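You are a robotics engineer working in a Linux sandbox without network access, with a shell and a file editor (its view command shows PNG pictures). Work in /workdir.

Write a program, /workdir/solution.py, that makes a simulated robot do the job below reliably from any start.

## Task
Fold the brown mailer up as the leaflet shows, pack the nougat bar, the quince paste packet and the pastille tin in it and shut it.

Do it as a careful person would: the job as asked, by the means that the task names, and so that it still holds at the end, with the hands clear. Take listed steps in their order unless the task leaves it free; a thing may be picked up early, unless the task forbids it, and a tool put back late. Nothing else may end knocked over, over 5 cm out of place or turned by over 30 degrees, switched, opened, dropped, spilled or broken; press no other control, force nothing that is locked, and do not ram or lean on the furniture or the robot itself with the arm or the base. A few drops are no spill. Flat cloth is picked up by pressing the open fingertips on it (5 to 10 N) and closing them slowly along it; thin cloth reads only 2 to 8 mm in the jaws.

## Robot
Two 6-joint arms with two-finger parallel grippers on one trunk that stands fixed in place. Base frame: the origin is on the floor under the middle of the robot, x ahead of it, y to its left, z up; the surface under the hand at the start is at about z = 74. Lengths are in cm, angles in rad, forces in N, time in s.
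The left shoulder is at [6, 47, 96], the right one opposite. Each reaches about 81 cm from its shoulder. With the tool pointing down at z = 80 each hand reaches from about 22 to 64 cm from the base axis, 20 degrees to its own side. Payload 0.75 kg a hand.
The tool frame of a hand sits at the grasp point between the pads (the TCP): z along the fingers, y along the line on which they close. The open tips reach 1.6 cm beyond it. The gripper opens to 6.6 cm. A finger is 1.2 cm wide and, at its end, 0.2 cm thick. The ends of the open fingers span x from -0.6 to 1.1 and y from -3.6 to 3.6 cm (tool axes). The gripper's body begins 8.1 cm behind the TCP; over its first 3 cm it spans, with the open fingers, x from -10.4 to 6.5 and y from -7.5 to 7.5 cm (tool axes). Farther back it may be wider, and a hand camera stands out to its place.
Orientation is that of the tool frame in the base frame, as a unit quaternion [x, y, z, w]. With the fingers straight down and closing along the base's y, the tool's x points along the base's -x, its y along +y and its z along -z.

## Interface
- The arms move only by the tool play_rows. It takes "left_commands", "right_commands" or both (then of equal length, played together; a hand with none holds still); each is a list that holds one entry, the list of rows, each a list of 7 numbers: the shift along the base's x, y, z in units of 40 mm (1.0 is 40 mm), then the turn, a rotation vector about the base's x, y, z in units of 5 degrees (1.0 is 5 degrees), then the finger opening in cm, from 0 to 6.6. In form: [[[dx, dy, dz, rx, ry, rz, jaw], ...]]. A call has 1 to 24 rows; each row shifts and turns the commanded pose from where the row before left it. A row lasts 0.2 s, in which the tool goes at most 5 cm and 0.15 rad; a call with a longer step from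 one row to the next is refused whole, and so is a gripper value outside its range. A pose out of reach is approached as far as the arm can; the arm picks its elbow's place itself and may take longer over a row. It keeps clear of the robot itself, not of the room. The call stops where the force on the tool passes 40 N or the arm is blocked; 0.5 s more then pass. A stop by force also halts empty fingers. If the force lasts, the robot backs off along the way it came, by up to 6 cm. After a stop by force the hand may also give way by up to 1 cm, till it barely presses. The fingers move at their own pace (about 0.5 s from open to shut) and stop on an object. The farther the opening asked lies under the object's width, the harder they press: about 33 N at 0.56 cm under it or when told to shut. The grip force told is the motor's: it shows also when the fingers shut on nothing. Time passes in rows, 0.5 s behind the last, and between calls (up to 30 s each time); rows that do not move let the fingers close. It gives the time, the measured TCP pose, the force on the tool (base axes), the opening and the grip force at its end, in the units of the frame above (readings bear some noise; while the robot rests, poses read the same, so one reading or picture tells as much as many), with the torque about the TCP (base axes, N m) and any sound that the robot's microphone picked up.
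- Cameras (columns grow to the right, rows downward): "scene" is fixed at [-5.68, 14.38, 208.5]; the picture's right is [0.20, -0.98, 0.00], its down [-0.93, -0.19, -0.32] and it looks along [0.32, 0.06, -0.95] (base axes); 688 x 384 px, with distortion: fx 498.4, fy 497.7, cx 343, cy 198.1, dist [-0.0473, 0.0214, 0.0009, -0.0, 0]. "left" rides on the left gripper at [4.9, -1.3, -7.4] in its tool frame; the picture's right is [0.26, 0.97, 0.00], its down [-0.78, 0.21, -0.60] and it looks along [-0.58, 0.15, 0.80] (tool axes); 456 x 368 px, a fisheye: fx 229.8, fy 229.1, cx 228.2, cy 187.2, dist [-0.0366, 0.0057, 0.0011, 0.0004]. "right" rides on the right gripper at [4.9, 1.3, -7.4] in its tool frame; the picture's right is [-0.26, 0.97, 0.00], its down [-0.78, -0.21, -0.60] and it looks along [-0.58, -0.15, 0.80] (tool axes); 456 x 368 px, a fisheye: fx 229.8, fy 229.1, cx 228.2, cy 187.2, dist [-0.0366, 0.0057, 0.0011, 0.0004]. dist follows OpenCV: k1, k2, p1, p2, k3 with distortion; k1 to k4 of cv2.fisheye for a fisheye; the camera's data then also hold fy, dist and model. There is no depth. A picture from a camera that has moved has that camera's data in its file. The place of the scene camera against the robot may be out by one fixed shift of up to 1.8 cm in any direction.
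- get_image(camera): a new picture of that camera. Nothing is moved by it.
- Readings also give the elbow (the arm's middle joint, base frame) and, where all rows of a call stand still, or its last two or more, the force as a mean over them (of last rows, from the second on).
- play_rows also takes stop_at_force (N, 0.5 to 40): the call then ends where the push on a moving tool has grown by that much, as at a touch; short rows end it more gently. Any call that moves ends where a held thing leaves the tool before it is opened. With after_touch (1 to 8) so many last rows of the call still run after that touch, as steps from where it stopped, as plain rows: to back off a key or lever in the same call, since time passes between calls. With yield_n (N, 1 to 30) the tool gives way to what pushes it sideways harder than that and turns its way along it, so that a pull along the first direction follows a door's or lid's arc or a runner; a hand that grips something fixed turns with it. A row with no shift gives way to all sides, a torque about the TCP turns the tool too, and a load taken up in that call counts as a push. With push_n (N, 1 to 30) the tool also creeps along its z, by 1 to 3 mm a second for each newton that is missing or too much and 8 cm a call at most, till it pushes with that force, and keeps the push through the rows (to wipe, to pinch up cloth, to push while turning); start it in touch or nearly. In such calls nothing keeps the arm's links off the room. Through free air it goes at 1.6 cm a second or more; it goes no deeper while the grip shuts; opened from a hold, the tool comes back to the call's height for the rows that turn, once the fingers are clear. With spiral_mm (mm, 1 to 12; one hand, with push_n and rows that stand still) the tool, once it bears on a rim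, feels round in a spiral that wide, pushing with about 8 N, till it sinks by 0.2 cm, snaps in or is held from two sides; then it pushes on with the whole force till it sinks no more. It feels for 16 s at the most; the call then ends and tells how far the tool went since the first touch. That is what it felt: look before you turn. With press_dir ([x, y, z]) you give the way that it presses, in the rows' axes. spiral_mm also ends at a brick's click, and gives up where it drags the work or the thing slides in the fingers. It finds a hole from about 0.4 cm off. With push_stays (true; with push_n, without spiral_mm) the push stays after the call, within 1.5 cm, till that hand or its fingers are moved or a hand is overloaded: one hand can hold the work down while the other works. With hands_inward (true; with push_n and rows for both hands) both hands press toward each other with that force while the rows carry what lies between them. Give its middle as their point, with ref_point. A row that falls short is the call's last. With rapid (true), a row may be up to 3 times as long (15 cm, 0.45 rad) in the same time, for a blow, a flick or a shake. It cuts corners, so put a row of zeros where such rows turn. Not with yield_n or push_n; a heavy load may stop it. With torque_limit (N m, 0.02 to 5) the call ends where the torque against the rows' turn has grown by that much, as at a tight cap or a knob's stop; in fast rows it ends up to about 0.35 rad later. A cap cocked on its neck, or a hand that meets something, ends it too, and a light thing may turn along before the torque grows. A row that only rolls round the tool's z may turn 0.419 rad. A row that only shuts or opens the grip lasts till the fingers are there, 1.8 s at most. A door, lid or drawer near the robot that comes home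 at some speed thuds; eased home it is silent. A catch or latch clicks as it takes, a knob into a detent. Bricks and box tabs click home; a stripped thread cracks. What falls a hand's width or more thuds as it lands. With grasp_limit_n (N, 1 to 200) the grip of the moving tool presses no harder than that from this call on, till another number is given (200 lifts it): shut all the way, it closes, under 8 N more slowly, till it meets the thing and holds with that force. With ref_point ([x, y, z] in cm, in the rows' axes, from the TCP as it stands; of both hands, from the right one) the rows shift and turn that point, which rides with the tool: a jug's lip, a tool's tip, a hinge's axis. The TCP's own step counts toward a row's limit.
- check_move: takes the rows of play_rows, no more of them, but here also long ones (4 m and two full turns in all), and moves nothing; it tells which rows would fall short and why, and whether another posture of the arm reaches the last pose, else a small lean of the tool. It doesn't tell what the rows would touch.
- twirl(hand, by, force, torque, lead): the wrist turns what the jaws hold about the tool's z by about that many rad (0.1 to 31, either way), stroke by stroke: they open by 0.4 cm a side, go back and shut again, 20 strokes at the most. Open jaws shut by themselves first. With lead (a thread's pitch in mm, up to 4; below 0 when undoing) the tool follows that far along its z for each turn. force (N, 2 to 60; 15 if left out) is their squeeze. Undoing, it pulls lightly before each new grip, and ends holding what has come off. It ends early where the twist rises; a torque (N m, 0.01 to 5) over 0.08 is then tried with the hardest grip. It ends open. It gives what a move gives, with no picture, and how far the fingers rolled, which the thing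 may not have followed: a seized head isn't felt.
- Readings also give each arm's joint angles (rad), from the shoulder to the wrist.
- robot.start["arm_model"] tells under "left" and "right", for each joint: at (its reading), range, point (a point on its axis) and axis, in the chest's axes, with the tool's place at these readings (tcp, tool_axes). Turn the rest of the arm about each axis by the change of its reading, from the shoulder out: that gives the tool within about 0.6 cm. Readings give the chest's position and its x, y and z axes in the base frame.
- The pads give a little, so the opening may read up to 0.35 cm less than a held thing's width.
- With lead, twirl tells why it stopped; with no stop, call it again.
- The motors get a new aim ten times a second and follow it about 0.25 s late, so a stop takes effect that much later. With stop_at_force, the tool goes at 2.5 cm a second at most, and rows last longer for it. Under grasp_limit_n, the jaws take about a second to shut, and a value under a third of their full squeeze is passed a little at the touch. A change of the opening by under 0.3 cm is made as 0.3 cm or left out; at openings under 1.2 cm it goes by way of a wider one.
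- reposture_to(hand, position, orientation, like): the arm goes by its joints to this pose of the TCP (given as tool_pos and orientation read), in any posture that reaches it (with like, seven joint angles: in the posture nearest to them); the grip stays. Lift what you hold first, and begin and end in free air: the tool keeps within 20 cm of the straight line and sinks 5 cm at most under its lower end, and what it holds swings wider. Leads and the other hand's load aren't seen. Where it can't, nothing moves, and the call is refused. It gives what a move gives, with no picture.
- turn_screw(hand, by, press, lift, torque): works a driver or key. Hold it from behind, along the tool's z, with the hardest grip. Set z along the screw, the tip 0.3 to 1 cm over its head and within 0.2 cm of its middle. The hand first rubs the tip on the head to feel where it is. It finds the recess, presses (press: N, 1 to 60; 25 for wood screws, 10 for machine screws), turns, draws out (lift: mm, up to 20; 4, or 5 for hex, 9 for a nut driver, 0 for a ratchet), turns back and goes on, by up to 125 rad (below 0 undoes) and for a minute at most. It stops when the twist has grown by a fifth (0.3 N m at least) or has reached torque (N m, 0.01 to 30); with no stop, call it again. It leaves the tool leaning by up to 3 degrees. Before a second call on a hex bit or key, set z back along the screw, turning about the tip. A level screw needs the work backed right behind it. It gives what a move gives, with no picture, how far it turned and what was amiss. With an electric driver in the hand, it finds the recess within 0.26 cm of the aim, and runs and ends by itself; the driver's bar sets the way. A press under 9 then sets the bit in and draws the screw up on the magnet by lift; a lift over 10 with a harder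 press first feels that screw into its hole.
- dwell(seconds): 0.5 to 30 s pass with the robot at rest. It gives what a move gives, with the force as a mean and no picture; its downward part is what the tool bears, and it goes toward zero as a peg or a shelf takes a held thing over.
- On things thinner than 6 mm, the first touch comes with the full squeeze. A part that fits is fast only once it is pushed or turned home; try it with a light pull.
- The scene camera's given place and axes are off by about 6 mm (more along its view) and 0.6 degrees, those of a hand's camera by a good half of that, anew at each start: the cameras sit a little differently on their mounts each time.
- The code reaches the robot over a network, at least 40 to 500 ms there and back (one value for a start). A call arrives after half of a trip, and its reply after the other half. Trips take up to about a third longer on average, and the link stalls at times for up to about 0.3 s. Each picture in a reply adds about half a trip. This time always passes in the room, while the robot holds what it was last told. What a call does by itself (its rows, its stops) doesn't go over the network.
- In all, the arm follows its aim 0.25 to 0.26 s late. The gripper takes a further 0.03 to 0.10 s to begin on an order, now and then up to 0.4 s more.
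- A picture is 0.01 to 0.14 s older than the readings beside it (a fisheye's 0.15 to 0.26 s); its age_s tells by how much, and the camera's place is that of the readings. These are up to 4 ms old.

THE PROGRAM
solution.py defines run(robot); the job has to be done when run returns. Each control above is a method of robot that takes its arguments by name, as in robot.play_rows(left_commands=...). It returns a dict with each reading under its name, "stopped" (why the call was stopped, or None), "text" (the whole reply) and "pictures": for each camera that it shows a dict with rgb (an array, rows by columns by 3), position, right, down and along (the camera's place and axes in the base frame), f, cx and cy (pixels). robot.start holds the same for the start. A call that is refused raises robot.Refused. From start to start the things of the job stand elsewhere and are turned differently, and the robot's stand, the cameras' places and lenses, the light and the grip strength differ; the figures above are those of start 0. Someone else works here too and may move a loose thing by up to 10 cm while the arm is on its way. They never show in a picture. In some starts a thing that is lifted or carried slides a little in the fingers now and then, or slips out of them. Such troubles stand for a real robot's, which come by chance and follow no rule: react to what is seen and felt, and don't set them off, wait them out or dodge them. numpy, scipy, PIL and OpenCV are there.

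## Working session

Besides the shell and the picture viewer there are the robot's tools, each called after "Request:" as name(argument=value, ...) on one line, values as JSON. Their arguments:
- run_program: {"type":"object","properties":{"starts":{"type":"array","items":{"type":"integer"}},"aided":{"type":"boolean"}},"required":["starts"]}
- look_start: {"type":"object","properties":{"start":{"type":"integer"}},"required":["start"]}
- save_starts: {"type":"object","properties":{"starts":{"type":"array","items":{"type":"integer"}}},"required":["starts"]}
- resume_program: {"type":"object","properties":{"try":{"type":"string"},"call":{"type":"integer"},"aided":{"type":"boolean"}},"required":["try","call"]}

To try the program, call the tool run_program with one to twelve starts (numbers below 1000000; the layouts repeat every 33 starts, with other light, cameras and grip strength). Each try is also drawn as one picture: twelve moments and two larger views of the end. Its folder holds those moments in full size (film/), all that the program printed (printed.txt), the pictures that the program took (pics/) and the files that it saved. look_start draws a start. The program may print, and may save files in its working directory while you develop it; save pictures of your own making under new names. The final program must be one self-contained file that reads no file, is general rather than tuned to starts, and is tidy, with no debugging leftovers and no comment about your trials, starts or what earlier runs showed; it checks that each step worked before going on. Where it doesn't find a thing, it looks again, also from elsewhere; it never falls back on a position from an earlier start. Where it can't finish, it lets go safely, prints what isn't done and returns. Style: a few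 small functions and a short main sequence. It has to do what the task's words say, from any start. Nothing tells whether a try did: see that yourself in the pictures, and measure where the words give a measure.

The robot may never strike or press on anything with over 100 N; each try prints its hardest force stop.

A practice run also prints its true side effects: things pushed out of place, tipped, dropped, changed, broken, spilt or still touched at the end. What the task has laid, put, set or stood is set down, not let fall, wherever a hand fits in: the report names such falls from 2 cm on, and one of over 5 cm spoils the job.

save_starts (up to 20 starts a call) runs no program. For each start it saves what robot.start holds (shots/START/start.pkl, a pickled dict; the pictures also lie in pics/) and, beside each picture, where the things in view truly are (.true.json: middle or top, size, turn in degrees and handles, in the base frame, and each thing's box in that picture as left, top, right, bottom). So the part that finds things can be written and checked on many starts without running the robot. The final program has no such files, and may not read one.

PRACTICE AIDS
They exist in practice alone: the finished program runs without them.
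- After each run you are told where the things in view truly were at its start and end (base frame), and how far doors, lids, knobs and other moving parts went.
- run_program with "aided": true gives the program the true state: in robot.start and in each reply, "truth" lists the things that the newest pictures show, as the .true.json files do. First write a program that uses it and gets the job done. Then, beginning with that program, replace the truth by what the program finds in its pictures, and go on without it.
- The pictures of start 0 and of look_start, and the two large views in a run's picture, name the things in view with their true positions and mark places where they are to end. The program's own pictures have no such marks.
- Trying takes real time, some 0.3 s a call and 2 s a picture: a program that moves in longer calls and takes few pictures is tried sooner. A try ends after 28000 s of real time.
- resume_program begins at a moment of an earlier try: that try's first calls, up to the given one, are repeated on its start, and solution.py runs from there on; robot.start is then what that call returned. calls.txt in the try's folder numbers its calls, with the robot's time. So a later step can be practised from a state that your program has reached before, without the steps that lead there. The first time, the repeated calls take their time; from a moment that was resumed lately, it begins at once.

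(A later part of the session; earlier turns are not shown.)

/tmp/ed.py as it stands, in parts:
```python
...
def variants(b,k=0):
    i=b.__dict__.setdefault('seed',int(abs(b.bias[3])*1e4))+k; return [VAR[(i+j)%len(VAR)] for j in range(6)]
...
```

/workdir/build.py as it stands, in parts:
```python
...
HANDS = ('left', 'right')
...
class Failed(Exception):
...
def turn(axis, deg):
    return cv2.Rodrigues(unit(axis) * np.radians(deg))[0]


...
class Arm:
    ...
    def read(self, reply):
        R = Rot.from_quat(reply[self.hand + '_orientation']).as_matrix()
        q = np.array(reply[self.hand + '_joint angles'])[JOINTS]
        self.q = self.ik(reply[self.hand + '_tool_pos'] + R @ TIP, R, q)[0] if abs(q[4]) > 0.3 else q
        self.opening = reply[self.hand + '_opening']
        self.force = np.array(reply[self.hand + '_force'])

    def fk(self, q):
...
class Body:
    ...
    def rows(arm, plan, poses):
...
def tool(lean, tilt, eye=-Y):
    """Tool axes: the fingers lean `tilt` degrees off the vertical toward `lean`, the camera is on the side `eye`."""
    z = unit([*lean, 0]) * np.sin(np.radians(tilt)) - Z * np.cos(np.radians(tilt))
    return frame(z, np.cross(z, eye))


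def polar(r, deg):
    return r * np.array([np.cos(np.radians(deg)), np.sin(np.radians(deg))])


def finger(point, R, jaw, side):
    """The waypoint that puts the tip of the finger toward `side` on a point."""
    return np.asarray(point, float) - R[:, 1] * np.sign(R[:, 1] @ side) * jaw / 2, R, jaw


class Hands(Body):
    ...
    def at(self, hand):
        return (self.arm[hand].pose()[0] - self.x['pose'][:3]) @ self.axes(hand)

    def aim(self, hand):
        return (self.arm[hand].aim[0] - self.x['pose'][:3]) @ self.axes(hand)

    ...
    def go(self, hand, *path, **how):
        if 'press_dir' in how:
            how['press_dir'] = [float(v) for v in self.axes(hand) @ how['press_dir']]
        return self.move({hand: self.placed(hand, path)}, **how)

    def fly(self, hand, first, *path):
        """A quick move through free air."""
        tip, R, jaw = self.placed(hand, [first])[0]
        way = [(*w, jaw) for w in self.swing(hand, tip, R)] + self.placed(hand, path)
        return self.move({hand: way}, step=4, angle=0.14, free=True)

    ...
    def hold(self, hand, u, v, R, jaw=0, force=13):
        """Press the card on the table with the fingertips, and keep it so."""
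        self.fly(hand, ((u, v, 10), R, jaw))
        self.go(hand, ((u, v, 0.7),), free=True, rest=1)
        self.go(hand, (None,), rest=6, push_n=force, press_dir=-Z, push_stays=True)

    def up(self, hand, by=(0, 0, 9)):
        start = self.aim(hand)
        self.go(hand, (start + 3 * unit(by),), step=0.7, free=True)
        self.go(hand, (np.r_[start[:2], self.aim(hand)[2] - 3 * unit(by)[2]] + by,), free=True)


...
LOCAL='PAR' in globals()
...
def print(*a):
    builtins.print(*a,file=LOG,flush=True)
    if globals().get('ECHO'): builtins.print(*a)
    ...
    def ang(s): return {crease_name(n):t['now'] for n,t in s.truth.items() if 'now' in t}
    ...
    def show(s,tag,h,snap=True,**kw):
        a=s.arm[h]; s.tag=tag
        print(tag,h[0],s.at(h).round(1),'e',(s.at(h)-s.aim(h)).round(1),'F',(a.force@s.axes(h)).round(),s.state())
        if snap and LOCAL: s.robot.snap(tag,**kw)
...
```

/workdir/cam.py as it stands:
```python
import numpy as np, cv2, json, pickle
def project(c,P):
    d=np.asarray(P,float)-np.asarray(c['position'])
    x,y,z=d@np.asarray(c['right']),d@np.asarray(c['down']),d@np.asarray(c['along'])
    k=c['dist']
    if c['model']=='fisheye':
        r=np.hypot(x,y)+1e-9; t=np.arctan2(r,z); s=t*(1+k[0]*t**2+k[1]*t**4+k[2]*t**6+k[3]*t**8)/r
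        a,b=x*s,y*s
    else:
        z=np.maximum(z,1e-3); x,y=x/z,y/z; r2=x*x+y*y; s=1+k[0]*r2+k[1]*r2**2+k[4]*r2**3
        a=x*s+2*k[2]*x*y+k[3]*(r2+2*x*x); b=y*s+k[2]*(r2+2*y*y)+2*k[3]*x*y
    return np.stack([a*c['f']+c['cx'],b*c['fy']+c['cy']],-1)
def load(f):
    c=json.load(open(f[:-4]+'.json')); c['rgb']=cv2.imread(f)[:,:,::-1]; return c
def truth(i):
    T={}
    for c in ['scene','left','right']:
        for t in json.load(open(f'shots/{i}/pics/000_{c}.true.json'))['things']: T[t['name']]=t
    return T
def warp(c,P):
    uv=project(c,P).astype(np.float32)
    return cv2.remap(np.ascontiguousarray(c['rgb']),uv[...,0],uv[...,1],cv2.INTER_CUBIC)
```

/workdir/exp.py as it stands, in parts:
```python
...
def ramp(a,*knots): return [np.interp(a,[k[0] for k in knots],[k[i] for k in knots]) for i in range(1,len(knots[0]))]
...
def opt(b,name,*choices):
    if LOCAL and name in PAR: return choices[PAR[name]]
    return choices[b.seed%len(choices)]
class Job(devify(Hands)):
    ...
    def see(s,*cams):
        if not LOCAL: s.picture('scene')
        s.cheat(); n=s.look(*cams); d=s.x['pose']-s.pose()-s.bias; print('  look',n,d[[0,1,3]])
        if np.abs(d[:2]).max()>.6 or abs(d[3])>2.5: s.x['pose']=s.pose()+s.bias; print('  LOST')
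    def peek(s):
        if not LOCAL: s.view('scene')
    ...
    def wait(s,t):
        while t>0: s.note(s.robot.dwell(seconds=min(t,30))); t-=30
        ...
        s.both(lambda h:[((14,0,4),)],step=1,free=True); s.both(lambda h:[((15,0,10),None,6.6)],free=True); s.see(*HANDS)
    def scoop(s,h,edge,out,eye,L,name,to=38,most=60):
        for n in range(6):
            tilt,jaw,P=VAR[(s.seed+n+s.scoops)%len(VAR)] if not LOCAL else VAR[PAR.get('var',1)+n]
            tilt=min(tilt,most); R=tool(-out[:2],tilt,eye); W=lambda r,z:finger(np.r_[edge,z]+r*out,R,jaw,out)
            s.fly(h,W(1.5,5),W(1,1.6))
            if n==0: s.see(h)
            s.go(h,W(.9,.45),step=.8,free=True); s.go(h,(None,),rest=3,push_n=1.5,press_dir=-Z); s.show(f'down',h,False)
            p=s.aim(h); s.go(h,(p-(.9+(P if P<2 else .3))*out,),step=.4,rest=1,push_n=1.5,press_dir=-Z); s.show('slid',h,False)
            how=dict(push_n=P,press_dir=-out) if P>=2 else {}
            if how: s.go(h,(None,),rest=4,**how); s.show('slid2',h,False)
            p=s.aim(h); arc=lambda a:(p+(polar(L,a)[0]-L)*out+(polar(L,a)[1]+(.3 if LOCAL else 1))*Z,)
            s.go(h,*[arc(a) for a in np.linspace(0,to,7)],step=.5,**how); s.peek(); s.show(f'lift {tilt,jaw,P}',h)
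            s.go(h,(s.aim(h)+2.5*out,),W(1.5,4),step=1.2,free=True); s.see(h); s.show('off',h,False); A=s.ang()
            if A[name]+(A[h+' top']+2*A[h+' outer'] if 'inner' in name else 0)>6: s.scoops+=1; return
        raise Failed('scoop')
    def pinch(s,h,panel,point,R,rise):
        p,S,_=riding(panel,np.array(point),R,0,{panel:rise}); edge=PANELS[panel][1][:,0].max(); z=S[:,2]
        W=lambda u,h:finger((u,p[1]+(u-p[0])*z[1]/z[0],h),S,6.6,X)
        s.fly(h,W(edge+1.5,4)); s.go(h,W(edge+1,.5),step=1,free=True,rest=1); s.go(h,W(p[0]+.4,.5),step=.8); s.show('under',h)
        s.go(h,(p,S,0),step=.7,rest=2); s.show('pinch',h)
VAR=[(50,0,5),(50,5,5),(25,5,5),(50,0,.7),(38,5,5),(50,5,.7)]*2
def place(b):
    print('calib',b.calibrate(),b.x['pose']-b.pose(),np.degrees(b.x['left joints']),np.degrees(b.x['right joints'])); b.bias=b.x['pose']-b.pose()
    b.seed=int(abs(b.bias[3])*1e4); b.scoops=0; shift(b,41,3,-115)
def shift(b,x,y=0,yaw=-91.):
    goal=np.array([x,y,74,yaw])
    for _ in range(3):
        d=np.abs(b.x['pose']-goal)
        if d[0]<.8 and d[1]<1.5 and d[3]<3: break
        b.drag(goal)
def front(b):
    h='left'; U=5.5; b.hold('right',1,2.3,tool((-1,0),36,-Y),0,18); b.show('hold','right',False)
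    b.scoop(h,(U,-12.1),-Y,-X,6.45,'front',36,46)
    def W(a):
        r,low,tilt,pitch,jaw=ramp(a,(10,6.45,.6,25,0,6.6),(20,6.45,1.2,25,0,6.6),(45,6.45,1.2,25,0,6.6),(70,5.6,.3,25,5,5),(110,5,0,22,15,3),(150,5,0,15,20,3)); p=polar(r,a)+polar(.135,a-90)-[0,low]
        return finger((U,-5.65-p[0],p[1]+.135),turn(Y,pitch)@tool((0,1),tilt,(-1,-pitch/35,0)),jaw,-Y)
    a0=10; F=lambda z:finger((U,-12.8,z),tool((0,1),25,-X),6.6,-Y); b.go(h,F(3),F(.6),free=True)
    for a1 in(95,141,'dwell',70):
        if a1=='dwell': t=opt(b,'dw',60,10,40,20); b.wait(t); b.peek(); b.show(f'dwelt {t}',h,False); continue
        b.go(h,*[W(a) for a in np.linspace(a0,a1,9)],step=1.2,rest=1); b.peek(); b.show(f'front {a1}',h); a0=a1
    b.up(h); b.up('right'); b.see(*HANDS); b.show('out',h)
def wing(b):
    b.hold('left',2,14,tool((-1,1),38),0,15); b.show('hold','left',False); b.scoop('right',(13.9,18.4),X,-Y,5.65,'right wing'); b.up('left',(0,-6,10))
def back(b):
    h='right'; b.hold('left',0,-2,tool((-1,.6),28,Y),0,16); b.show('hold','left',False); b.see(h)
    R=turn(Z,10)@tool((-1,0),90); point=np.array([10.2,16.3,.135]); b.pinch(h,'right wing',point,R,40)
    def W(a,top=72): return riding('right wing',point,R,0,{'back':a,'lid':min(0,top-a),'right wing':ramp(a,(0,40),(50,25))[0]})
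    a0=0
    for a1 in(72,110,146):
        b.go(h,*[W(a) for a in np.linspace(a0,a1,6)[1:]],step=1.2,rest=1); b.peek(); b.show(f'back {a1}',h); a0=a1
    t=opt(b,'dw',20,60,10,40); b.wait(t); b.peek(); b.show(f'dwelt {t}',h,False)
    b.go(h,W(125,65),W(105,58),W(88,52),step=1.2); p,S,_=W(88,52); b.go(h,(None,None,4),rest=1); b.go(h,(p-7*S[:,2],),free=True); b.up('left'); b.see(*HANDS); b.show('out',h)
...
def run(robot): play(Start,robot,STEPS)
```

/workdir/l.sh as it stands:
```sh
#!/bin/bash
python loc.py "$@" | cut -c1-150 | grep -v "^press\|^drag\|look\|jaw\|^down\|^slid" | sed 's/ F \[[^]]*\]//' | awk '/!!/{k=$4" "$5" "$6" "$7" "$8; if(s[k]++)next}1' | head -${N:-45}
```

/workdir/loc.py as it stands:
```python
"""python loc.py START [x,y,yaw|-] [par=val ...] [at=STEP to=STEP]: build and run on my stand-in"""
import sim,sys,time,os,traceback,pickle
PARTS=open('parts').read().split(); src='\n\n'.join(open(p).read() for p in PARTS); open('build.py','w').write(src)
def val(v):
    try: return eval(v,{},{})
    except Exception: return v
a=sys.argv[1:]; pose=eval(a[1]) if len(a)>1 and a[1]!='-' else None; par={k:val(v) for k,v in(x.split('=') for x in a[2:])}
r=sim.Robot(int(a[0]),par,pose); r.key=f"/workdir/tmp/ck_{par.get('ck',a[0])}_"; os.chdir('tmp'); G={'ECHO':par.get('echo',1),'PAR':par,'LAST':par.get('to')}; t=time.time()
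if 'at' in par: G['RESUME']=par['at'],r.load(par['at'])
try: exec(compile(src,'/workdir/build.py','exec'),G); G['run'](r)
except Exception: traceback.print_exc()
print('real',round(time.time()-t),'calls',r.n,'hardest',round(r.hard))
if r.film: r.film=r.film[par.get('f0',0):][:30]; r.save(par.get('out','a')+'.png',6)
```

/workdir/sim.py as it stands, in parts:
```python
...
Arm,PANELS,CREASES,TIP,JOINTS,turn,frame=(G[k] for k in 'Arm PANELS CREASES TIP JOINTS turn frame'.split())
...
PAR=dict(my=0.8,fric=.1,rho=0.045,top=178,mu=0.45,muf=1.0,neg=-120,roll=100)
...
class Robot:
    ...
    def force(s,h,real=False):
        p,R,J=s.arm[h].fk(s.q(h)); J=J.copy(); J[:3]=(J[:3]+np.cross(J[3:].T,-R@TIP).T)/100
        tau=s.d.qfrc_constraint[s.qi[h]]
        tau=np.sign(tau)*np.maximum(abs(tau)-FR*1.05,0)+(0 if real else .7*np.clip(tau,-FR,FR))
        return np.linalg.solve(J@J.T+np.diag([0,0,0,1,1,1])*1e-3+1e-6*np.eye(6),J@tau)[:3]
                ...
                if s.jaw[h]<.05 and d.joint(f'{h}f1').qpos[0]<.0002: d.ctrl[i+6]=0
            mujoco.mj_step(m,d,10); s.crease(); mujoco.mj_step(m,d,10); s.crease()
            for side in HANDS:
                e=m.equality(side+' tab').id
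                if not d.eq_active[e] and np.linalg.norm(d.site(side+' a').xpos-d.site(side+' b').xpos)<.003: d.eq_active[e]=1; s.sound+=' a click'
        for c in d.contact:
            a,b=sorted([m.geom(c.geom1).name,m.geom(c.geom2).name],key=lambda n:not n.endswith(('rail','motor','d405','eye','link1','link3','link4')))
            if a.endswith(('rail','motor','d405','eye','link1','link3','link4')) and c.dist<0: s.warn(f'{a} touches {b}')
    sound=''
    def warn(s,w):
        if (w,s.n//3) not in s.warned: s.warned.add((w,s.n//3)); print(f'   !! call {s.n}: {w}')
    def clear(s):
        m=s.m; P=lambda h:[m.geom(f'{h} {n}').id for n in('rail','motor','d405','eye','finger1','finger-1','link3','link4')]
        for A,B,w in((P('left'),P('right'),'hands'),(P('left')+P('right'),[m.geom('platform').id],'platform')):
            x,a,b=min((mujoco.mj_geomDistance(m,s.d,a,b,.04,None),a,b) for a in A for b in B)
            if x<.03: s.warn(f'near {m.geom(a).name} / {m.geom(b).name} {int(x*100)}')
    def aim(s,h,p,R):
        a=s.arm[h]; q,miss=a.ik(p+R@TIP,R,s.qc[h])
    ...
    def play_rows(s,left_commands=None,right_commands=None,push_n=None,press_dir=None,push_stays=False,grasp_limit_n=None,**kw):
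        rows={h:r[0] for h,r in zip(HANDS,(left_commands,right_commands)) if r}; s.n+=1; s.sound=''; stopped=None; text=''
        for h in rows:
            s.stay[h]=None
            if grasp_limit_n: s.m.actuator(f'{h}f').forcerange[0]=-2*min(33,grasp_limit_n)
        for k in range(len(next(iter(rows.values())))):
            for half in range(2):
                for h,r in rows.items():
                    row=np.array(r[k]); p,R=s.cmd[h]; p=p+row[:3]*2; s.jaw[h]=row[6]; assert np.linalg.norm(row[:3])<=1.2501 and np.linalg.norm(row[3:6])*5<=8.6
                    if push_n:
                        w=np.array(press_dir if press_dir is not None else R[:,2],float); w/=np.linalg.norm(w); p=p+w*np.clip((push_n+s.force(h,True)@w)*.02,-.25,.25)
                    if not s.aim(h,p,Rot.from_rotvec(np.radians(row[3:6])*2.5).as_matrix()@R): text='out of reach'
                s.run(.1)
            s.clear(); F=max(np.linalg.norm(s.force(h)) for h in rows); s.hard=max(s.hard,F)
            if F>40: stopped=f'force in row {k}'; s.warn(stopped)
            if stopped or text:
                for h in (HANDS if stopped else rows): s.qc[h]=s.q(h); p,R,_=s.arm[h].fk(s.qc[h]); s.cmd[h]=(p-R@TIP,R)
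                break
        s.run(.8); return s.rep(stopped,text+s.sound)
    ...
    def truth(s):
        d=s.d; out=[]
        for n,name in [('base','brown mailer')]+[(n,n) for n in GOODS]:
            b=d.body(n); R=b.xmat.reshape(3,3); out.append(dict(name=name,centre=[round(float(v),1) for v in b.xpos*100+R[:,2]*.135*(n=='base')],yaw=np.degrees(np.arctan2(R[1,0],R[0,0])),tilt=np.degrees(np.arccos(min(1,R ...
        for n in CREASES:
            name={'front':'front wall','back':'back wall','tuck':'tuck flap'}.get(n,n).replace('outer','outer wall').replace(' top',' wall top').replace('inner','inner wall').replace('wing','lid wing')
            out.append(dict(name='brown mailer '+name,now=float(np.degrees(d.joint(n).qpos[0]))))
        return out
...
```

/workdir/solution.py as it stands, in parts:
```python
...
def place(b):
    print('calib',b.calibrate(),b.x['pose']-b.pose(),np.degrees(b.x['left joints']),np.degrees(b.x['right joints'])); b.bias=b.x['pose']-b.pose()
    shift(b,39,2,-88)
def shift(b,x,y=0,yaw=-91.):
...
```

```bash
cd /workdir; python loc.py 6 - dw=1 at=front | grep "down\|slid\|lift" | cut -c1-120 | head -24
```

```text
down l [  5.5 -11.3   2. ] e [ 0. -0.  0.] F [-2. -1. 11.] box[-0.1  0.1 -0.1] 
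slid l [  5.5 -10.5   1.9] e [-0.  -0.5  0. ] F [  2. -24.  13.] box[-0.1  0.1 -0.1] 
slid2 l [  5.5 -10.5   1.9] e [0. 0. 0.] F [  2. -13.  11.] box[-0.1  0.1 -0.1] 
lift (46, 5, 5) l [ 5.5 -6.8  6. ] e [0. 0. 0.] F [ -2.  -2. -10.] box[-0.1  0.1 -0.1] 
down l [  5.5 -10.7   1.3] e [-0.  0.  0.] F [ 4. -9. 10.] box[-0.1  0.1 -0.1] 
slid l [ 5.5 -9.7  1.2] e [-0.  -0.2  0. ] F [  5. -17.  12.] box[-0.1  0.1 -0.1] 
slid2 l [ 5.5 -9.7  1.2] e [-0. -0.  0.] F [  4. -14.  13.] box[-0.1  0.1 -0.1] 
lift (25, 5, 5) l [ 5.5 -6.8  5.1] e [-0.  -0.  -0.1] F [-2. -1. -8.] box[-0.2  0.1  0.7] 
down l [  5.5 -13.    0.2] e [-0.  0.  0.] F [ 2. -7. 13.] box[ 0.   0.1 -0.1] 
slid l [  5.5 -12.2   0.1] e [-0.  -0.8  0. ] F [  0. -33.  14.] box[ 0.   0.1 -0.1] 
lift (46, 0, 0.7) l [  5.5 -10.2   4.4] e [0.  0.  0.2] F [ -1.  -2. -11.] box[-0.2  0.2  0.8] F=3
down l [  5.5 -11.    1.8] e [-0.  0.  0.] F [ 3. -8. 12.] box[-0.1  0.1 -0.2] F=2
slid l [  5.5 -10.1   1.6] e [-0.  -0.3  0. ] F [  2. -19.  14.] box[-0.1  0.1 -0.2] F=2
slid2 l [  5.5 -10.1   1.6] e [-0. -0.  0.] F [  1. -14.  14.] box[-0.1  0.1 -0.2] F=2
lift (38, 5, 5) l [ 5.5 -6.4  5.6] e [ 0.   0.  -0.1] F [-2. -1. -9.] box[-0.1  0.1 -0.2] F=3
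down l [  5.5 -11.3   2. ] e [-0.  0.  0.] F [ 3. -8. 12.] box[-0.1  0.1 -0.1] F=2
slid l [  5.5 -10.4   1.9] e [-0.  -0.7  0. ] F [  1. -27.  14.] box[-0.1  0.1 -0.1] F=2
lift (46, 5, 0.7) l [ 5.6 -8.7  5.8] e [ 0.1 -0.3 -0.1] F [ -2.  -2. -13.] box[-0.1  0.1 -0. ] F=39
```

```bash
cd /workdir; python - <<'E'
s=open('exp.py').read()
a=s.index("            s.go(h,W(.9,.45)"); b=s.index("            s.go(h,(s.aim(h)+2.5*out")
s=s[:a]+'''            s.go(h,W(.55,.45),step=.8,free=True); s.go(h,(None,),rest=3,push_n=1,press_dir=-Z); s.show(f'down',h,False)
            how=dict(push_n=P,press_dir=-out); p=s.aim(h); s.go(h,(p-.5*out,),rest=3,**how); s.show('slid',h,False)
            p=s.aim(h); zs=np.r_[np.linspace(.13,1.8,14),np.linspace(2.1,L*np.sin(np.radians(to))+1,10)]
            s.go(h,*[(p+z*Z-out*(L-np.sqrt(L*L-max(0,z-1)**2)),) for z in zs],**how); s.peek(); s.show(f'lift {tilt,jaw,P}',h)
'''+s[b:]
s=s.replace("VAR=[(50,0,5),(50,5,5),(25,5,5),(50,0,.7),(38,5,5),(50,5,.7)]*2","VAR=[(50,0,6),(50,5,6),(22,5,6),(35,5,9),(35,5,4),(50,5,9)]*2")
s=s.replace("(-1,-pitch/35,0)","(-1,-.15-pitch/30,0)")
s=s.replace("if A[name]+(","if not (LOCAL and 'all' in PAR) and A[name]+(")
open('exp.py','w').write(s)
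E
for v in 0 1 2 3 4 5; do python loc.py 6 - dw=1 at=front var=$v to=front | grep "lift" | cut -c1-120 | head -1; done;  N=70 ./l.sh 6 - dw=1 at=front var=3
```

```text
lift (46, 0, 6) l [ 5.5 -5.3  4.9] e [ 0.  -0.  -0.2] F [ -1.  -2. -10.] box[-0.1  0.1  0. ] 
lift (46, 5, 6) l [ 5.5 -7.   6.8] e [ 0.  0. -0.] F [ -2.  -1. -10.] box[-0.6  0.3  1.6] F=10
lift (22, 5, 6) l [ 5.4 -6.1  6.2] e [-0.1 -0.   0.2] F [-1. -2. -6.] box[-0.4  0.2  2. ] F=9
lift (35, 5, 9) l [ 6.1 -7.7  5.1] e [0. 0. 0.] F [-0.  1.  1.] box[-1.   0.5  2.9] F=32
lift (35, 5, 4) l [ 5.6 -6.6  5.2] e [0. 0. 0.] F [-0.  0.  1.] box[-0.1  0.1  0. ] 
lift (46, 5, 9) l [ 5.9 -7.1  6.5] e [ 0.4  0.  -0.4] F [ 2. -6. -9.] box[-1.   0.5  2.6] F=44
== front call 28 t 38.7
hold r [-0.   2.6  0.2] e [-1.   0.3  0. ] box[-0.6 -0.7  0.1] 
   !! call 12: left out of reach [ 0.98  0.38  2.08 -1.2   0.33 -3.06]
TEXT ['out of reach']
STOP []
lift (35, 5, 9) l [ 6.1 -7.7  5.1] e [0. 0. 0.] box[-1.   0.5  2.9] F=32
off l [  4.8 -12.8   5.4] e [-0. -0.  0.] box[-0.1  0.1 -0.1] F=13
FAILED the left hand cannot reach [34. 14. 79.] 0.0 [ 0.99  0.37  2.14 -1.01  0.32 -3.22]
time 70.9
real 8 calls 15 hardest 34
```

```bash
cd /workdir; python - <<'E'
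s=open('exp.py').read()
s=s.replace("(-1,-.15-pitch/30,0)","X").replace("-Y,-X,6.45","-Y,X,6.45").replace("tool((0,1),25,-X)","tool((0,1),25,X)")
open('exp.py','w').write(s)
E
N=70 ./l.sh 6 - dw=1 at=front var=3
```

```text
== front call 28 t 38.7
hold r [-0.   2.6  0.2] e [-1.   0.3  0. ] box[-0.6 -0.7  0.1] 
lift (35, 5, 9) l [ 6.  -6.9  6.1] e [ 0.5  0.  -0.4] box[-1.   0.4  3. ] F=44
off l [  4.8 -12.4   5.4] e [0. 0. 0.] box[-0.   0.1 -0.2] F=20
front 95 l [ 5.7 -3.8  5.9] e [ 0.  -0.2 -0. ] box[-0.1  0.1  0.2] F=90
front 141 l [ 5.6 -0.4  4.1] e [-0.   0.   0.3] box[-0.1  0.1  0.3] F=139
dwelt 10 l [ 5.6 -0.4  4. ] e [-0.  -0.   0.2] box[-0.1  0.1  0.3] F=139
front 70 l [ 5.6 -5.4  6.1] e [ 0. -0. -0.] box[-0.1  0.1  0.4] F=88
out l [ 6.6 -4.8 15.1] e [-0.  0.  0.] box[ 0.  -0.  -0.1] F=88
== wing call 53 t 88.5
   !! call 25: near left finger-1 / right rail 2
   !! call 25: near left rail / right rail 0
   !! call 27: force in row 3
STOP force in row 3
hold l [ 1.8 14.6  0.6] e [0. 0. 0.] box[-0.4  0.4  0.2] F=88
   !! call 28: near left eye / right finger1 2
lift (35, 5, 9) r [ 0.4 18.5  8.1] e [-0.   0.1  1.9] box[ 0.  -0.1 -0.2] F=88
off r [13.7 18.3  5.4] e [0. 0. 0.] box[ 0.  -0.1 -0. ] F=88
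lift (35, 5, 4) r [ 6.1 18.4  7.2] e [0. 0. 1.] box[ 0.  -0.1 -0. ] F=87
off r [13.5 18.3  5.4] e [0. 0. 0.] box[ 0.  -0.1 -0. ] F=87
lift (50, 5, 9) r [ 2.5 18.5  8.4] e [0.  0.1 1.8] box[-0.2 -0.3 -0.9] F=87
off r [14.6 18.   5.9] e [0. 0. 0.] box[ 0.  -0.1  0.1] F=87
lift (50, 0, 6) r [ 6.1 18.3  5.1] e [ 0.  -0.1  0.3] box[ 0.  -0.1  0.1] F=87
off r [15.5 18.4  3.9] e [0. 0. 0.] box[ 0.   0.1 -0.2] F=87
lift (50, 5, 6) r [ 4.2 18.5  8.2] e [0.  0.1 1.5] box[ 0.   0.1 -0.2] F=87
off r [14.  18.3  5.9] e [0. 0. 0.] box[ 0. -0. -0.] F=87
lift (22, 5, 6) r [ 3.4 18.5  7.6] e [0.  0.1 1.9] box[ 0. -0. -0.] F=87
off r [13.4 18.4  4.9] e [0. 0. 0.] box[-0.  -0.1 -0. ] F=87
FAILED scoop
time 189.3
real 31 calls 77 hardest 40
```

```bash
cd /workdir; python - <<'E'
s=open('sim.py').read()
s=s.replace("                s.run(.1)\n","                s.run(.1)\n                if s.trace and half: s.trace(s)\n").replace("    sound=''\n","    sound=''; trace=None\n")
s=s.replace("    def warn(s,w):",'''    def touch(s,prefix):
        out={}; w=np.zeros(6); b=s.d.body('base'); B=b.xmat.reshape(3,3)
        for i,c in enumerate(s.d.contact):
            n=[s.m.geom(c.geom1).name,s.m.geom(c.geom2).name]
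            for k in(0,1):
                if n[k].startswith(prefix):
                    mujoco.mj_contactForce(s.m,s.d,i,w); F=(c.frame.reshape(3,3).T@w[:3])*(1 if k==0 else -1); o=out.setdefault(n[1-k],[np.zeros(3),None]); o[0]+=F@B; o[1]=((c.pos-b.xpos)*100)@B
        return ' '.join(f'{n}:{F.round(1)}@{p.round(2)}' for n,(F,p) in out.items())
    def warn(s,w):''')
open('sim.py','w').write(s)
s=open('exp.py').read()
s=s.replace("            how=dict(push_n=P,press_dir=-out);","            if LOCAL and 'trace' in PAR: s.robot.trace=lambda r:print('   T',s.arm[h].fk(r.d.qpos[r.qi[h]])[0].round(2),r.touch(h+' finger'))\n            how=dict(push_n=P,press_dir=-out);")
s=s.replace("b.up(h); b.up('right'); b.see(*HANDS); b.show('out',h)\ndef wing","b.up(h); b.up('right',(12,0,9)); b.see(*HANDS); b.show('out',h)\ndef wing")
open('exp.py','w').write(s)
E
./l.sh 6 - dw=1 at=front to=front var=3 >/dev/null; python loc.py 6 - at=wing to=wing var=5 trace=1 | head -26 | cut -c1-170
```

```text
== wing call 53 t 88.9
   !! call 3: force in row 3
STOP force in row 3
hold l [ 1.8 14.6  0.6] e [0. 0. 0.] F [ 0.  0. -0.] box[-0.3  0.4  0.3] F=87
  look 459 [ 0.06 -0.05  0.  ]
down r [12.8 18.4  2.2] e [-0. -0.  0.] F [ 6. -9.  9.] box[ 0.1 -0.   0. ] F=87
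   T [ 52.01 -17.94  76.38] 
   T [ 52.2  -17.42  76.35] 
   T [ 52.36 -17.04  76.34] 
   T [ 52.52 -16.71  76.34] 
slid r [10.9 18.4  2.2] e [ 0. -0.  0.] F [10. -7.  8.] box[ 0.1 -0.   0. ] F=87
   T [ 52.7  -16.33  76.42] 
   T [ 52.87 -16.05  76.62] 
   T [ 53.05 -15.73  76.85] 
   T [ 53.24 -15.39  77.1 ] 
   T [ 53.2  -15.15  77.14] 
   T [ 53.15 -14.9   77.18] 
   T [ 53.28 -14.59  77.39] 
   T [ 53.47 -14.25  77.65] 
   T [ 53.66 -13.91  77.93] 
   T [ 53.86 -13.56  78.23] 
   T [ 54.07 -13.21  78.53] 
   T [ 54.27 -12.86  78.85] 
   T [ 54.47 -12.51  79.14] 
   T [ 54.63 -12.17  79.29] 
   T [ 54.79 -11.82  79.49] Exception ignored on flushing sys.stdout:
BrokenPipeError: [Errno 32] Broken pipe
```

```bash
cd /workdir; python - <<'E'
s=open('sim.py').read()
s=s.replace("""        for k in range(len(next(iter(rows.values())))):
""","""        def creep(h):
            R=s.cmd[h][1]; w=np.array(press_dir if press_dir is not None else R[:,2],float); w/=np.linalg.norm(w); F=-s.force(h,True)@w
            return w*(max(.16,push_n*.02) if abs(F)<.5 else np.clip((push_n-F)*.02,-.25,.25)),F
        for _ in range(30 if push_n else 0):
            c={h:creep(h) for h in rows}
            if all(F>.7*push_n for _,F in c.values()): break
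            for h in rows: s.aim(h,s.cmd[h][0]+c[h][0],s.cmd[h][1])
            s.run(.1)
        for k in range(len(next(iter(rows.values())))):
""")
a=s.index("                    if push_n:\n"); b=s.index("                    if not s.aim(h,p,Rot")
s=s[:a]+"                    if push_n: p=p+creep(h)[0]\n"+s[b:]
open('sim.py','w').write(s)
s=open('exp.py').read()
s=s.replace("shift(b,41,3,-115)","shift(b,39,6,-115)").replace("b.hold('left',2,14,tool((-1,1),38),0,15)","b.hold('left',2,11.2,tool((-1,1),38),0,15)")
open('exp.py','w').write(s)
E
./l.sh 6 - dw=1 to=front var=3 ; python loc.py 6 - at=wing to=wing var=5 trace=1 2>&1| head -36 | cut -c1-170
```

```text
== place call 0 t 0
calib 1121 [0.04 0.26 0.   0.36] [ 0.09  0.13 -0.3   0.01  1.33  1.01] [ 0.43  0.93 -0.76  0.23  0.56 -0.86]
== front call 37 t 51.9
hold r [-0.3  2.7  0.2] e [-1.3  0.4  0. ] box[-0.6 -0.7  0.1] 
   !! call 41: near left rail / platform 0
   !! call 45: near left d405 / platform 0
lift (35, 5, 9) l [ 5.5 -6.   6.2] e [-0.  -0.  -0.1] box[-0.8  0.3  1.2] F=7
off l [  5.2 -12.3   5.4] e [0. 0. 0.] box[-0.1  0.1 -0.1] F=7
front 95 l [ 5.7 -3.9  5.9] e [ 0.1 -0.3 -0.1] box[-0.6  0.3  2.5] F=82
front 141 l [ 5.5 -0.2  4.3] e [-0.1  0.2  0.5] box[-0.6  0.3  2.6] F=133
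dwelt 10 l [ 5.5 -0.3  4.1] e [-0.1  0.1  0.3] box[-0.6  0.3  2.6] F=133
front 70 l [ 5.6 -5.4  6.1] e [0. 0. 0.] box[-0.6  0.3  2.6] F=85
  LOST
out l [ 9.8 -5.5 15.1] e [0. 0. 0.] box[0. 0. 0.] F=82
== wing call 62 t 103.9
time 103.9
real 31 calls 61 hardest 38
== wing call 62 t 103.9
hold l [ 1.7 12.2  0.6] e [-0.3  1.   0. ] F [  6. -24.  20.] box[-0.7  0.5  1.2] F=82
  look 480 [ 0.06 -0.06 -0.05]
down r [12.6 18.4  2. ] e [-0.2  0.   0. ] F [5. 2. 9.] box[ 0.1 -0.1 -0.1] F=82
   T [ 48.69 -17.58  76.09] 
   T [ 49.2  -17.38  76.19] right wing:[-5.1  0.4 -0.2]@[13.9  18.16  0.23]
   T [ 49.4  -17.34  76.23] right wing:[-5.5 -0.5 -0.2]@[13.9  18.16  0.27]
   T [ 49.5  -17.32  76.27] right wing:[-5.6 -0.7  0.1]@[13.89 18.15  0.3 ]
slid r [11.8 19.2  2.2] e [0.  0.8 0.2] F [12. -3.  2.] box[-0.   0.  -1.5] F=82
   T [ 49.58 -17.28  76.31] right wing:[-4.9 -3.1  0. ]@[13.89 18.14  0.35]
   T [ 49.55 -17.27  76.28] right wing:[-4.3 -4.3 -0.2]@[13.9  18.11  0.33]
   T [ 49.49 -17.24  76.22] right wing:[-5.2 -4.4 -0.2]@[13.9  18.07  0.28]
   T [ 49.47 -17.22  76.17] right wing:[-6.1 -4.2 -0.2]@[13.9  18.05  0.23]
   T [ 49.47 -17.21  76.14] right wing:[-9.3 -2.7 -5.2]@[13.89 18.04  0.21]
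   T [ 49.46 -17.2   76.12] right wing:[-8.4 -2.7 -4.4]@[13.9  18.03  0.19]
   T [ 49.46 -17.19  76.1 ] right wing:[-7.3 -3.  -2.7]@[13.9  18.02  0.18]
   T [ 49.45 -17.17  76.09] right wing:[-6.6 -3.3 -1.4]@[13.9  18.    0.17]
   T [ 49.44 -17.16  76.09] right wing:[-6.1 -3.4 -0.2]@[13.9  17.99  0.17]
   T [ 49.44 -17.14  76.1 ] right wing:[-6.5 -3.3  0.1]@[13.9  17.98  0.19]
   T [ 49.43 -17.13  76.16] right wing:[-7.  -3.1  0.1]@[13.89 17.97  0.25]
   T [ 49.42 -17.11  76.24] right wing:[-7.5 -2.8  0. ]@[13.89 17.96  0.33]
   T [ 49.43 -17.09  76.34] right wing:[-7.8 -2.6 -0. ]@[13.89 17.95  0.43]
   T [ 49.43 -17.07  76.46] right wing:[-8.  -2.5 -0.1]@[13.88 17.94  0.55]
   T [ 49.46 -17.03  76.66] right wing:[-8.2 -2.3 -0.2]@[13.86 17.93  0.75]
   T [ 49.49 -16.98  76.94] right wing:[-8.2 -2.3 -0.3]@[13.82 17.92  1.03]
   T [ 49.52 -16.92  77.23] right wing:[-8.  -2.2 -0.4]@[13.77 17.91  1.32]
   T [ 49.75 -16.76  77.7 ] right wing:[-9.3 -1.3 -1.1]@[13.65 17.9   1.78]
   T [ 50.02 -16.53  78.33] right wing:[-8.1 -0.6 -1.7]@[13.42 17.9   2.39]
   T [ 50.15 -16.31  78.84] right wing:[-7.  -0.6 -2. ]@[13.18 17.9   2.9 ]
   T [ 50.27 -16.07  79.29] right wing:[-6.3 -0.6 -2.4]@[12.9  17.89  3.34]
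   T [ 50.39 -15.8   79.69] right wing:[-5.9 -0.4 -2.7]@[12.6  17.89  3.74]
   T [ 50.53 -15.5   80.07] right wing:[-6.  -0.  -3.4]@[12.37 17.89  4.  ]
   T [ 50.7  -15.14  80.47] right wing:[-5.3  0.1 -3.5]@[11.96 17.89  4.39]
lift (50, 5, 9) r [ 9.1 19.1  6.7] e [0.  0.7 0.2] F [ 5.  2. -6.] box[-0.1  0.  -2.6] F=82 Rw=54
   T [ 50.72 -14.9   80.79] 
   T [ 50.26 -15.56  80.66] 
```

```bash
cd /workdir; python - <<'E'
s=open('exp.py').read()
a=s.index("            s.fly(h,W(1.5,5)"); b=s.index("            if not (LOCAL")
s=s[:a]+'''            s.fly(h,W(.6,6),W(.7,1.6))
            if n==0: s.see(h)
            s.go(h,W(.5,.45),step=.8,free=True); s.go(h,(None,),rest=3,push_n=2,press_dir=-Z); s.show(f'down',h,False)
            if LOCAL and 'trace' in PAR: s.robot.trace=lambda r:print('   T',s.arm[h].fk(r.d.qpos[r.qi[h]])[0].round(2),r.touch(h+' finger'))
            how=dict(push_n=P,press_dir=-out); p=s.aim(h); s.go(h,(p-.3*out-.4*Z,),rest=2,**how); s.show('slid',h,False)
            p=s.aim(h); zs=np.r_[np.linspace(.15,2.1,14),np.linspace(2.4,L*np.sin(np.radians(to))+1.4,10)]
            s.go(h,*[(p+z*Z-out*(L-np.sqrt(L*L-max(0,z-1.4)**2)),) for z in zs],**how); s.peek(); s.show(f'lift {tilt,jaw,P}',h)
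            s.go(h,W(.8,s.at(h)[2]-jaw/2*np.sin(np.radians(tilt))),W(.8,4),step=1.2,free=True); s.see(h); s.show('off',h,False); A=s.ang()
'''+s[b:]
s=s.replace("if 'inner' in name else 0)>6","if 'inner' in name else 0)>3.5")
s=s.replace("shift(b,39,6,-115)","shift(b,40.5,5,-115)").replace("6.45,'front',36,46","6.45,'front',36,35")
s=s.replace("VAR=[(50,0,6),(50,5,6),(22,5,6),(35,5,9),(35,5,4),(50,5,9)]*2","VAR=[(50,5,6),(10,5,9),(50,0,9),(35,5,9),(22,5,6),(50,5,9),(22,5,12)]*2")
s=s.replace("b.go(h,F(3),F(.6),free=True)","b.go(h,F(3),F(.5),free=True); b.go(h,(None,),rest=2,push_n=1,press_dir=-Z); b.go(h,(b.aim(h)+(0,1.1,.2),),step=.4); b.show('under',h)")
s=s.replace("(10,6.45,.6,25,0,6.6),(20,6.45,1.2,25,0,6.6)","(10,6.2,1,25,0,6.6),(20,6.2,1.5,25,0,6.6)")
open('exp.py','w').write(s)
E
N=80 ./l.sh 6 - dw=1 var=3
```

```text
== place call 0 t 0
calib 1121 [0.04 0.26 0.   0.36] [ 0.09  0.13 -0.3   0.01  1.33  1.01] [ 0.43  0.93 -0.76  0.23  0.56 -0.86]
== front call 28 t 40.0
hold r [0.1 2.5 0.2] e [-0.9  0.2  0. ] box[-0.4 -0.6  0.1] 
   !! call 35: near left rail / platform 2
   !! call 37: force in row 0
STOP force in row 0
lift (35, 5, 9) l [ 5.3 -0.6  7.3] e [-0.2  0.   0.6] box[-0.1  0.1 -0. ] 
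off l [  5.5 -11.    5.4] e [0. 0. 0.] box[-0.   0.1 -0.2] 
lift (22, 5, 6) l [ 5.2 -1.5  7.1] e [-0.3  0.   1.3] box[-0.1  0.2 -0.1] 
off l [  5.5 -11.    4.8] e [0. 0. 0.] box[-0.   0.1 -0.1] 
STOP force in row 0
lift (35, 5, 9) l [ 5.2 -0.5  7.5] e [-0.2  0.   0.8] box[-0.4  0.3  0.6] 
off l [  5.3 -11.4   5.4] e [0. 0. 0.] box[-0.1  0.1 -0.2] 
STOP force in row 0
   !! call 62: near left d405 / right eye 0
lift (22, 5, 12) l [ 5.  10.1  7.8] e [-0.5 -0.   1.6] box[-0.7  0.5  0.5] 
   !! call 63: near left finger-1 / right rail 0
off l [  5.5 -11.8   5. ] e [0. 0. 0.] box[-0.   0.1 -0.1] 
lift (35, 5, 6) l [ 5.4 -2.2  6.5] e [-0.1  0.   0.2] box[-0.2  0.2  0.1] 
off l [  5.4 -11.    5.4] e [0. 0. 0.] box[-0.1  0.1 -0.1] 
lift (10, 5, 9) l [ 5.3 -4.3  6. ] e [-0.2  0.   0.7] box[-1.3  0.9  2.4] F=6
off l [  5.2 -12.5   4.3] e [0. 0. 0.] box[ 0.   0.1 -0.1] F=6
under l [ 5.5 -8.7  1.6] e [ 0.  -0.  -0.1] box[-0.1  0.1  0. ] F=6
front 95 l [ 5.8 -4.   5.5] e [ 0.2 -0.4 -0.5] box[-2.8  2.5  6.7] F=48
front 141 l [ 5.6 -0.9  3.6] e [-0.1 -0.5 -0.2] box[-3.8  4.1 12.9] F=54
dwelt 10 l [ 5.6 -0.9  3.4] e [-0.  -0.5 -0.4] box[-3.8  4.1 13.1] F=54
front 70 l [ 5.6 -5.4  6.1] e [ 0.  -0.  -0.1] box[-3.7  4.1 13.7] F=29
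  LOST
out l [  4.9 -12.   15.1] e [-0.  0.  0.] box[0. 0. 0.] F=29
== wing call 95 t 185.4
FAILED the left hand cannot reach [57. -5. 84.]
time 185.4
real 35 calls 94 hardest 47
```

```bash
cd /workdir; python loc.py 6 - at=front to=front var=4 trace=1 2>&1| head -22 | cut -c1-170
```

```text
== front call 28 t 40.0
hold r [0.1 2.5 0.2] e [-0.9  0.2  0. ] F [23. -8. 23.] box[-0.4 -0.6  0.1] 
  look 466 [-0.01  0.01 -0.07]
down l [  5.5 -10.3   1. ] e [0. 0. 0.] F [-2. -2. 12.] box[-0.   0.  -0.1] 
   T [33.14 14.95 75.06] table:[  1.1  16.8 -20.1]@[ -4.9 -12.7  -0. ]
   T [33.16 14.96 75.06] table:[  1.4  19.9 -21.2]@[ -4.89 -12.69   0.  ]
   T [33.17 14.96 75.07] table:[  2.3  19.7 -19.8]@[ -4.89 -12.68   0.  ]
slid l [  5.5 -10.2   1.1] e [0.  0.  0.4] F [  4. -13.  27.] box[-0.   0.  -0.1] 
   T [33.18 14.96 75.06] table:[  0.2  12.6 -13.8]@[ -4.89 -12.66   0.  ]
   T [33.33 14.86 75.13] 
   T [33.52 14.72 75.25] front:[-0.2  2.1  0.2]@[ -5.92 -12.1    0.24]
   T [33.53 14.72 75.27] front:[-0.6  3.2  0.2]@[ -4.82 -12.1    0.28]
   T [33.56 14.73 75.29] front:[-0.7  3.1  0.3]@[ -4.82 -12.1    0.3 ]
   T [33.58 14.74 75.31] front:[-0.8  3.   0.3]@[ -4.82 -12.1    0.33]
   T [33.6  14.75 75.33] front:[-1.   2.9  0.3]@[ -4.83 -12.1    0.35]
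   T [33.64 14.77 75.42] front:[-0.8  3.2  0.4]@[ -4.83 -12.09   0.44]
   T [33.69 14.79 75.53] front:[-0.7  3.4  0.5]@[ -4.83 -12.09   0.55]
   T [33.74 14.81 75.65] front:[-0.5  3.5  0.5]@[ -4.83 -12.08   0.68]
   T [33.78 14.82 75.77] front:[-0.4  3.6  0.6]@[ -4.84 -12.06   0.8 ]
   T [33.83 14.83 75.9 ] front:[-0.2  3.7  0.7]@[ -4.84 -12.05   0.93]
   T [33.87 14.83 76.03] front:[-0.2  3.8  0.8]@[ -4.84 -12.03   1.06]
   T [33.91 14.84 76.16] front:[-0.1  3.9  0.9]@[ -4.84 -12.01   1.19]
```

```bash
cd /workdir; python - <<'E'
s=open('exp.py').read()
a=s.index("    def scoop"); b=s.index("    def pinch")
s=s[:a]+'''    def scoop(s,h,edge,out,eye,L,name,variants,to=36):
        arm=s.arm[h]
        for n,(tilt,N,mode) in enumerate(variants):
            R=tool(-out[:2],tilt,eye); W=lambda r,z,jaw=6.6:finger(np.r_[edge,z]+r*out,R,jaw,out)
            if n==0: s.fly(h,W(1,6),W(.6,1.5)); s.see(h)
            s.go(h,W(.55,1.2),W(.55,.3),step=.8,free=True); s.go(h,(None,),rest=3,push_n=2,press_dir=-Z); s.show(f'down',h,False)
            if LOCAL and 'trace' in PAR: s.robot.trace=lambda r:print('   T',s.arm[h].fk(r.d.qpos[r.qi[h]])[0].round(2),r.touch(h+' finger'))
            p=s.aim(h); s.go(h,(p-.15*Z,),(None,None,4.4),rest=2); up=lambda z,lag=1.2:(p+z*Z-out*(L-np.sqrt(L*L-max(0,z-lag)**2)),)
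            how=dict(push_n=N,press_dir=-out) if mode=='f' else {}
            s.go(h,(None,None,4.4 if how else 0),rest=3,**how,**({} if how else dict(grasp_limit_n=N))); s.show(f'in {arm.opening}',h,False); z0=s.at(h)[2]; H=polar(L,to)[1]+1.2
            if mode=='d':
                row=[]
                for z in np.arange(.8,3.1,.3):
                    s.go(h,up(z)); A=s.truth[f'brown mailer {name} wall']['now']; dz=s.at(h)[2]-z0; row.append(f"{A:.1f}/{dz-polar(L,A)[1]:.2f}/{arm.opening:.1f}/{(s.at(h)-s.aim(h))@out:.1f}")
                    if arm.opening<.2: break
                print('  steps',tilt,N,*row)
            else: s.go(h,*[up(z) for z in np.r_[np.linspace(.1,1.5,8),np.linspace(1.75,H,14)]],**how); s.peek(); s.show(f'lift {tilt,N,mode} {arm.opening}',h)
            z=max(3,s.at(h)[2]); s.go(h,(s.aim(h)+.5*out+.5*Z,None,6.6),W(1.3,z),W(1.3,1.8),step=1.2,free=True,grasp_limit_n=200); s.see(h); s.show('off',h,False); A=s.ang()
            if mode!='d' and A[name]+(A[h+' top']+2*A[h+' outer'] if 'inner' in name else 0)>4: return
        raise Failed('scoop')
'''+s[b:]
a=s.index("VAR=["); b=s.index("def place")
s=s[:a]+'''def variants(b,*V):
    i=PAR.get('var',0) if LOCAL else b.seed; return [V[(i+j)%len(V)] for j in range(len(V))]
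'''+s[b:]
s=s.replace("shift(b,40.5,5,-115)","shift(b,39,2,-88)")
a=s.index("def front(b)"); b=s.index("def back(b)")
s=s[:a]+'''def front(b):
    h='right'; U=5; b.hold('left',0,2.3,tool((-1,0),36,-Y),0,18); b.show('hold','left',False)
    if not LOCAL and b.seed%8<2: b.scoop(h,(U,-12.1),-Y,-X,6.45,'front',[(8,N,'d') for N in(10,3,6,15)])
    b.scoop(h,(U,-12.1),-Y,-X,6.45,'front',variants(b,(8,9,'j'),(8,13,'j'),(8,9,'f'),(12,10,'j'),(8,13,'f')))
    def W(a):
        r,low,tilt,pitch,jaw=ramp(a,(10,6.2,1,8,0,6.6),(20,6.2,1.5,8,0,6.6),(45,6.45,1.2,14,0,6.6),(70,5.6,.3,20,5,5),(110,5,0,20,15,3),(150,5,0,15,20,3)); p=polar(r,a)+polar(.135,a-90)-[0,low]
        return finger((U+.5,-5.65-p[0],p[1]+.135),turn(Y,pitch)@tool((0,1),tilt,-X),jaw,-Y)
    a0=10; F=lambda z:finger((U,-12.8,z),tool((0,1),8,-X),6.6,-Y); b.go(h,F(.4),free=True); b.go(h,(None,),rest=2,push_n=1,press_dir=-Z); b.go(h,(None,None,4.6),(b.aim(h)+(0,1.1,.2),None,6.6),step=.4); b.show('under',h)
    for a1 in(95,141,'dwell',70):
        if a1=='dwell': t=opt(b,'dw',45,10,30,20); b.wait(t); b.peek(); b.show(f'dwelt {t}',h,False); continue
        b.go(h,*[W(a) for a in np.linspace(a0,a1,9)],step=1.2,rest=1); b.peek(); b.show(f'front {a1}',h); a0=a1
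    b.up(h); b.up('left'); b.see(*HANDS); b.show('out',h)
def wing(b):
    shift(b,35,3,-97); b.hold('left',2,14.5,tool((-1,.6),34),0,12); b.show('hold','left',False)
    b.scoop('right',(13.9,18.6),X,-Y,5.65,'right wing',variants(b,(12,4,'j'),(12,6,'j'),(12,8,'j'),(20,6,'j'))); b.up('left',(0,-6,10))
'''+s[b:]
open('exp.py','w').write(s)
E
sed -i 's/\^down\\|^slid/^down\\|^in /' l.sh; N=80 ./l.sh 6 - dw=1 var=0
```

```text
== place call 0 t 0
calib 1121 [0.04 0.26 0.   0.36] [ 0.09  0.13 -0.3   0.01  1.33  1.01] [ 0.43  0.93 -0.76  0.23  0.56 -0.86]
== front call 19 t 28.6
hold l [-1.   2.8  0.4] e [-1.   0.5  0. ] box[-0.4  0.9 -0.1] 
lift (8, 9, 'j') 0 r [ 5.  -8.2  5.2] e [ 0.  -0.  -0.1] box[-1.2 -0.1 -2.7] F=12
off r [  4.5 -11.5   2.1] e [0. 0. 0.] box[-0.1  0.  -0.2] F=12
under r [ 5.  -8.4  0.4] e [ 0.   0.  -0.1] box[-0.1  0.  -0.2] F=12
front 95 r [ 5.5 -3.7  5.9] e [-0.1 -0.2  0. ] box[-0.1  0.  -0.3] F=92
front 141 r [ 5.5 -0.4  4. ] e [-0.1  0.   0.2] box[-0.1  0.  -0.3] F=139
dwelt 10 r [ 5.5 -0.4  4. ] e [-0.1  0.   0.2] box[-0.1  0.  -0.4] F=139
front 70 r [ 5.6 -5.3  5.8] e [ 0.   0.  -0.1] box[-0.1  0.  -0.4] F=89
out r [ 6.5 -4.6 14.8] e [ 0. -0.  0.] box[ 0.   0.  -0.3] F=88
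== wing call 47 t 85.9
hold l [ 1.4 15.1  0.5] e [-0.6  0.6  0. ] box[-0.5  0.5  0.4] F=87
lift (12, 4, 'j') 0.08 r [10.5 18.8  5.1] e [ 0.4  0.2 -0. ] box[-0.  -0.1 -0.7] F=87 Rw=64
off r [12.1 18.5  2.2] e [0. 0. 0.] box[-0.  -0.  -0.4] F=87 Rw=33
== back call 81 t 142.5
   !! call 83: left rail touches left front ear
hold l [-0.2 -1.9  1.7] e [-0.2  0.1  0. ] box[ 1.  -0.2 -1.7] F=88 Lfe=5 Rw=32
under r [ 8.  16.4  3.1] e [-0. -0.  0.] box[-0.  -0.  -0.3] F=88 Lfe=8 Rw=32
pinch r [ 9.7 16.2  1.3] e [-0.1 -0.1 -0.1] box[ 0.1  0.1 -0. ]t1 F=89 lid=-3 Lfe=8 Rw=36
back 72 r [ 9.9  8.5 10.8] e [-0.1  0.3  0.3] box[0.4 0.2 1.4]t3 F=93 B=61 lid=8 Lfe=10 Rw=28
back 110 r [10.1  4.6 10.8] e [0.1 0.6 0.3] box[0.8 0.3 3.9] F=91 B=92 lid=-19 Lfe=6 Rw=26
   !! call 93: left eye touches lid
back 146 r [9.6 1.3 9.2] e [-0.4  0.5  1.3] box[0.6 0.2 2.6] F=91 B=129 lid=-56 Lfe=13 Rw=26
dwelt 60 r [9.6 0.7 8.5] e [-0.4 -0.   0.5] box[1.5 0.6 7.6] F=93 B=117 lid=-44 Lfe=11 Rw=21
out r [14.2  9.7 13.3] e [-0.2  0.   0.2] box[ 0.1  0.  -0. ] F=89 B=74 lid=-29 Lfe=4 Rw=26
== end call 104 t 238.7
time 238.7
real 57 calls 101 hardest 38
```

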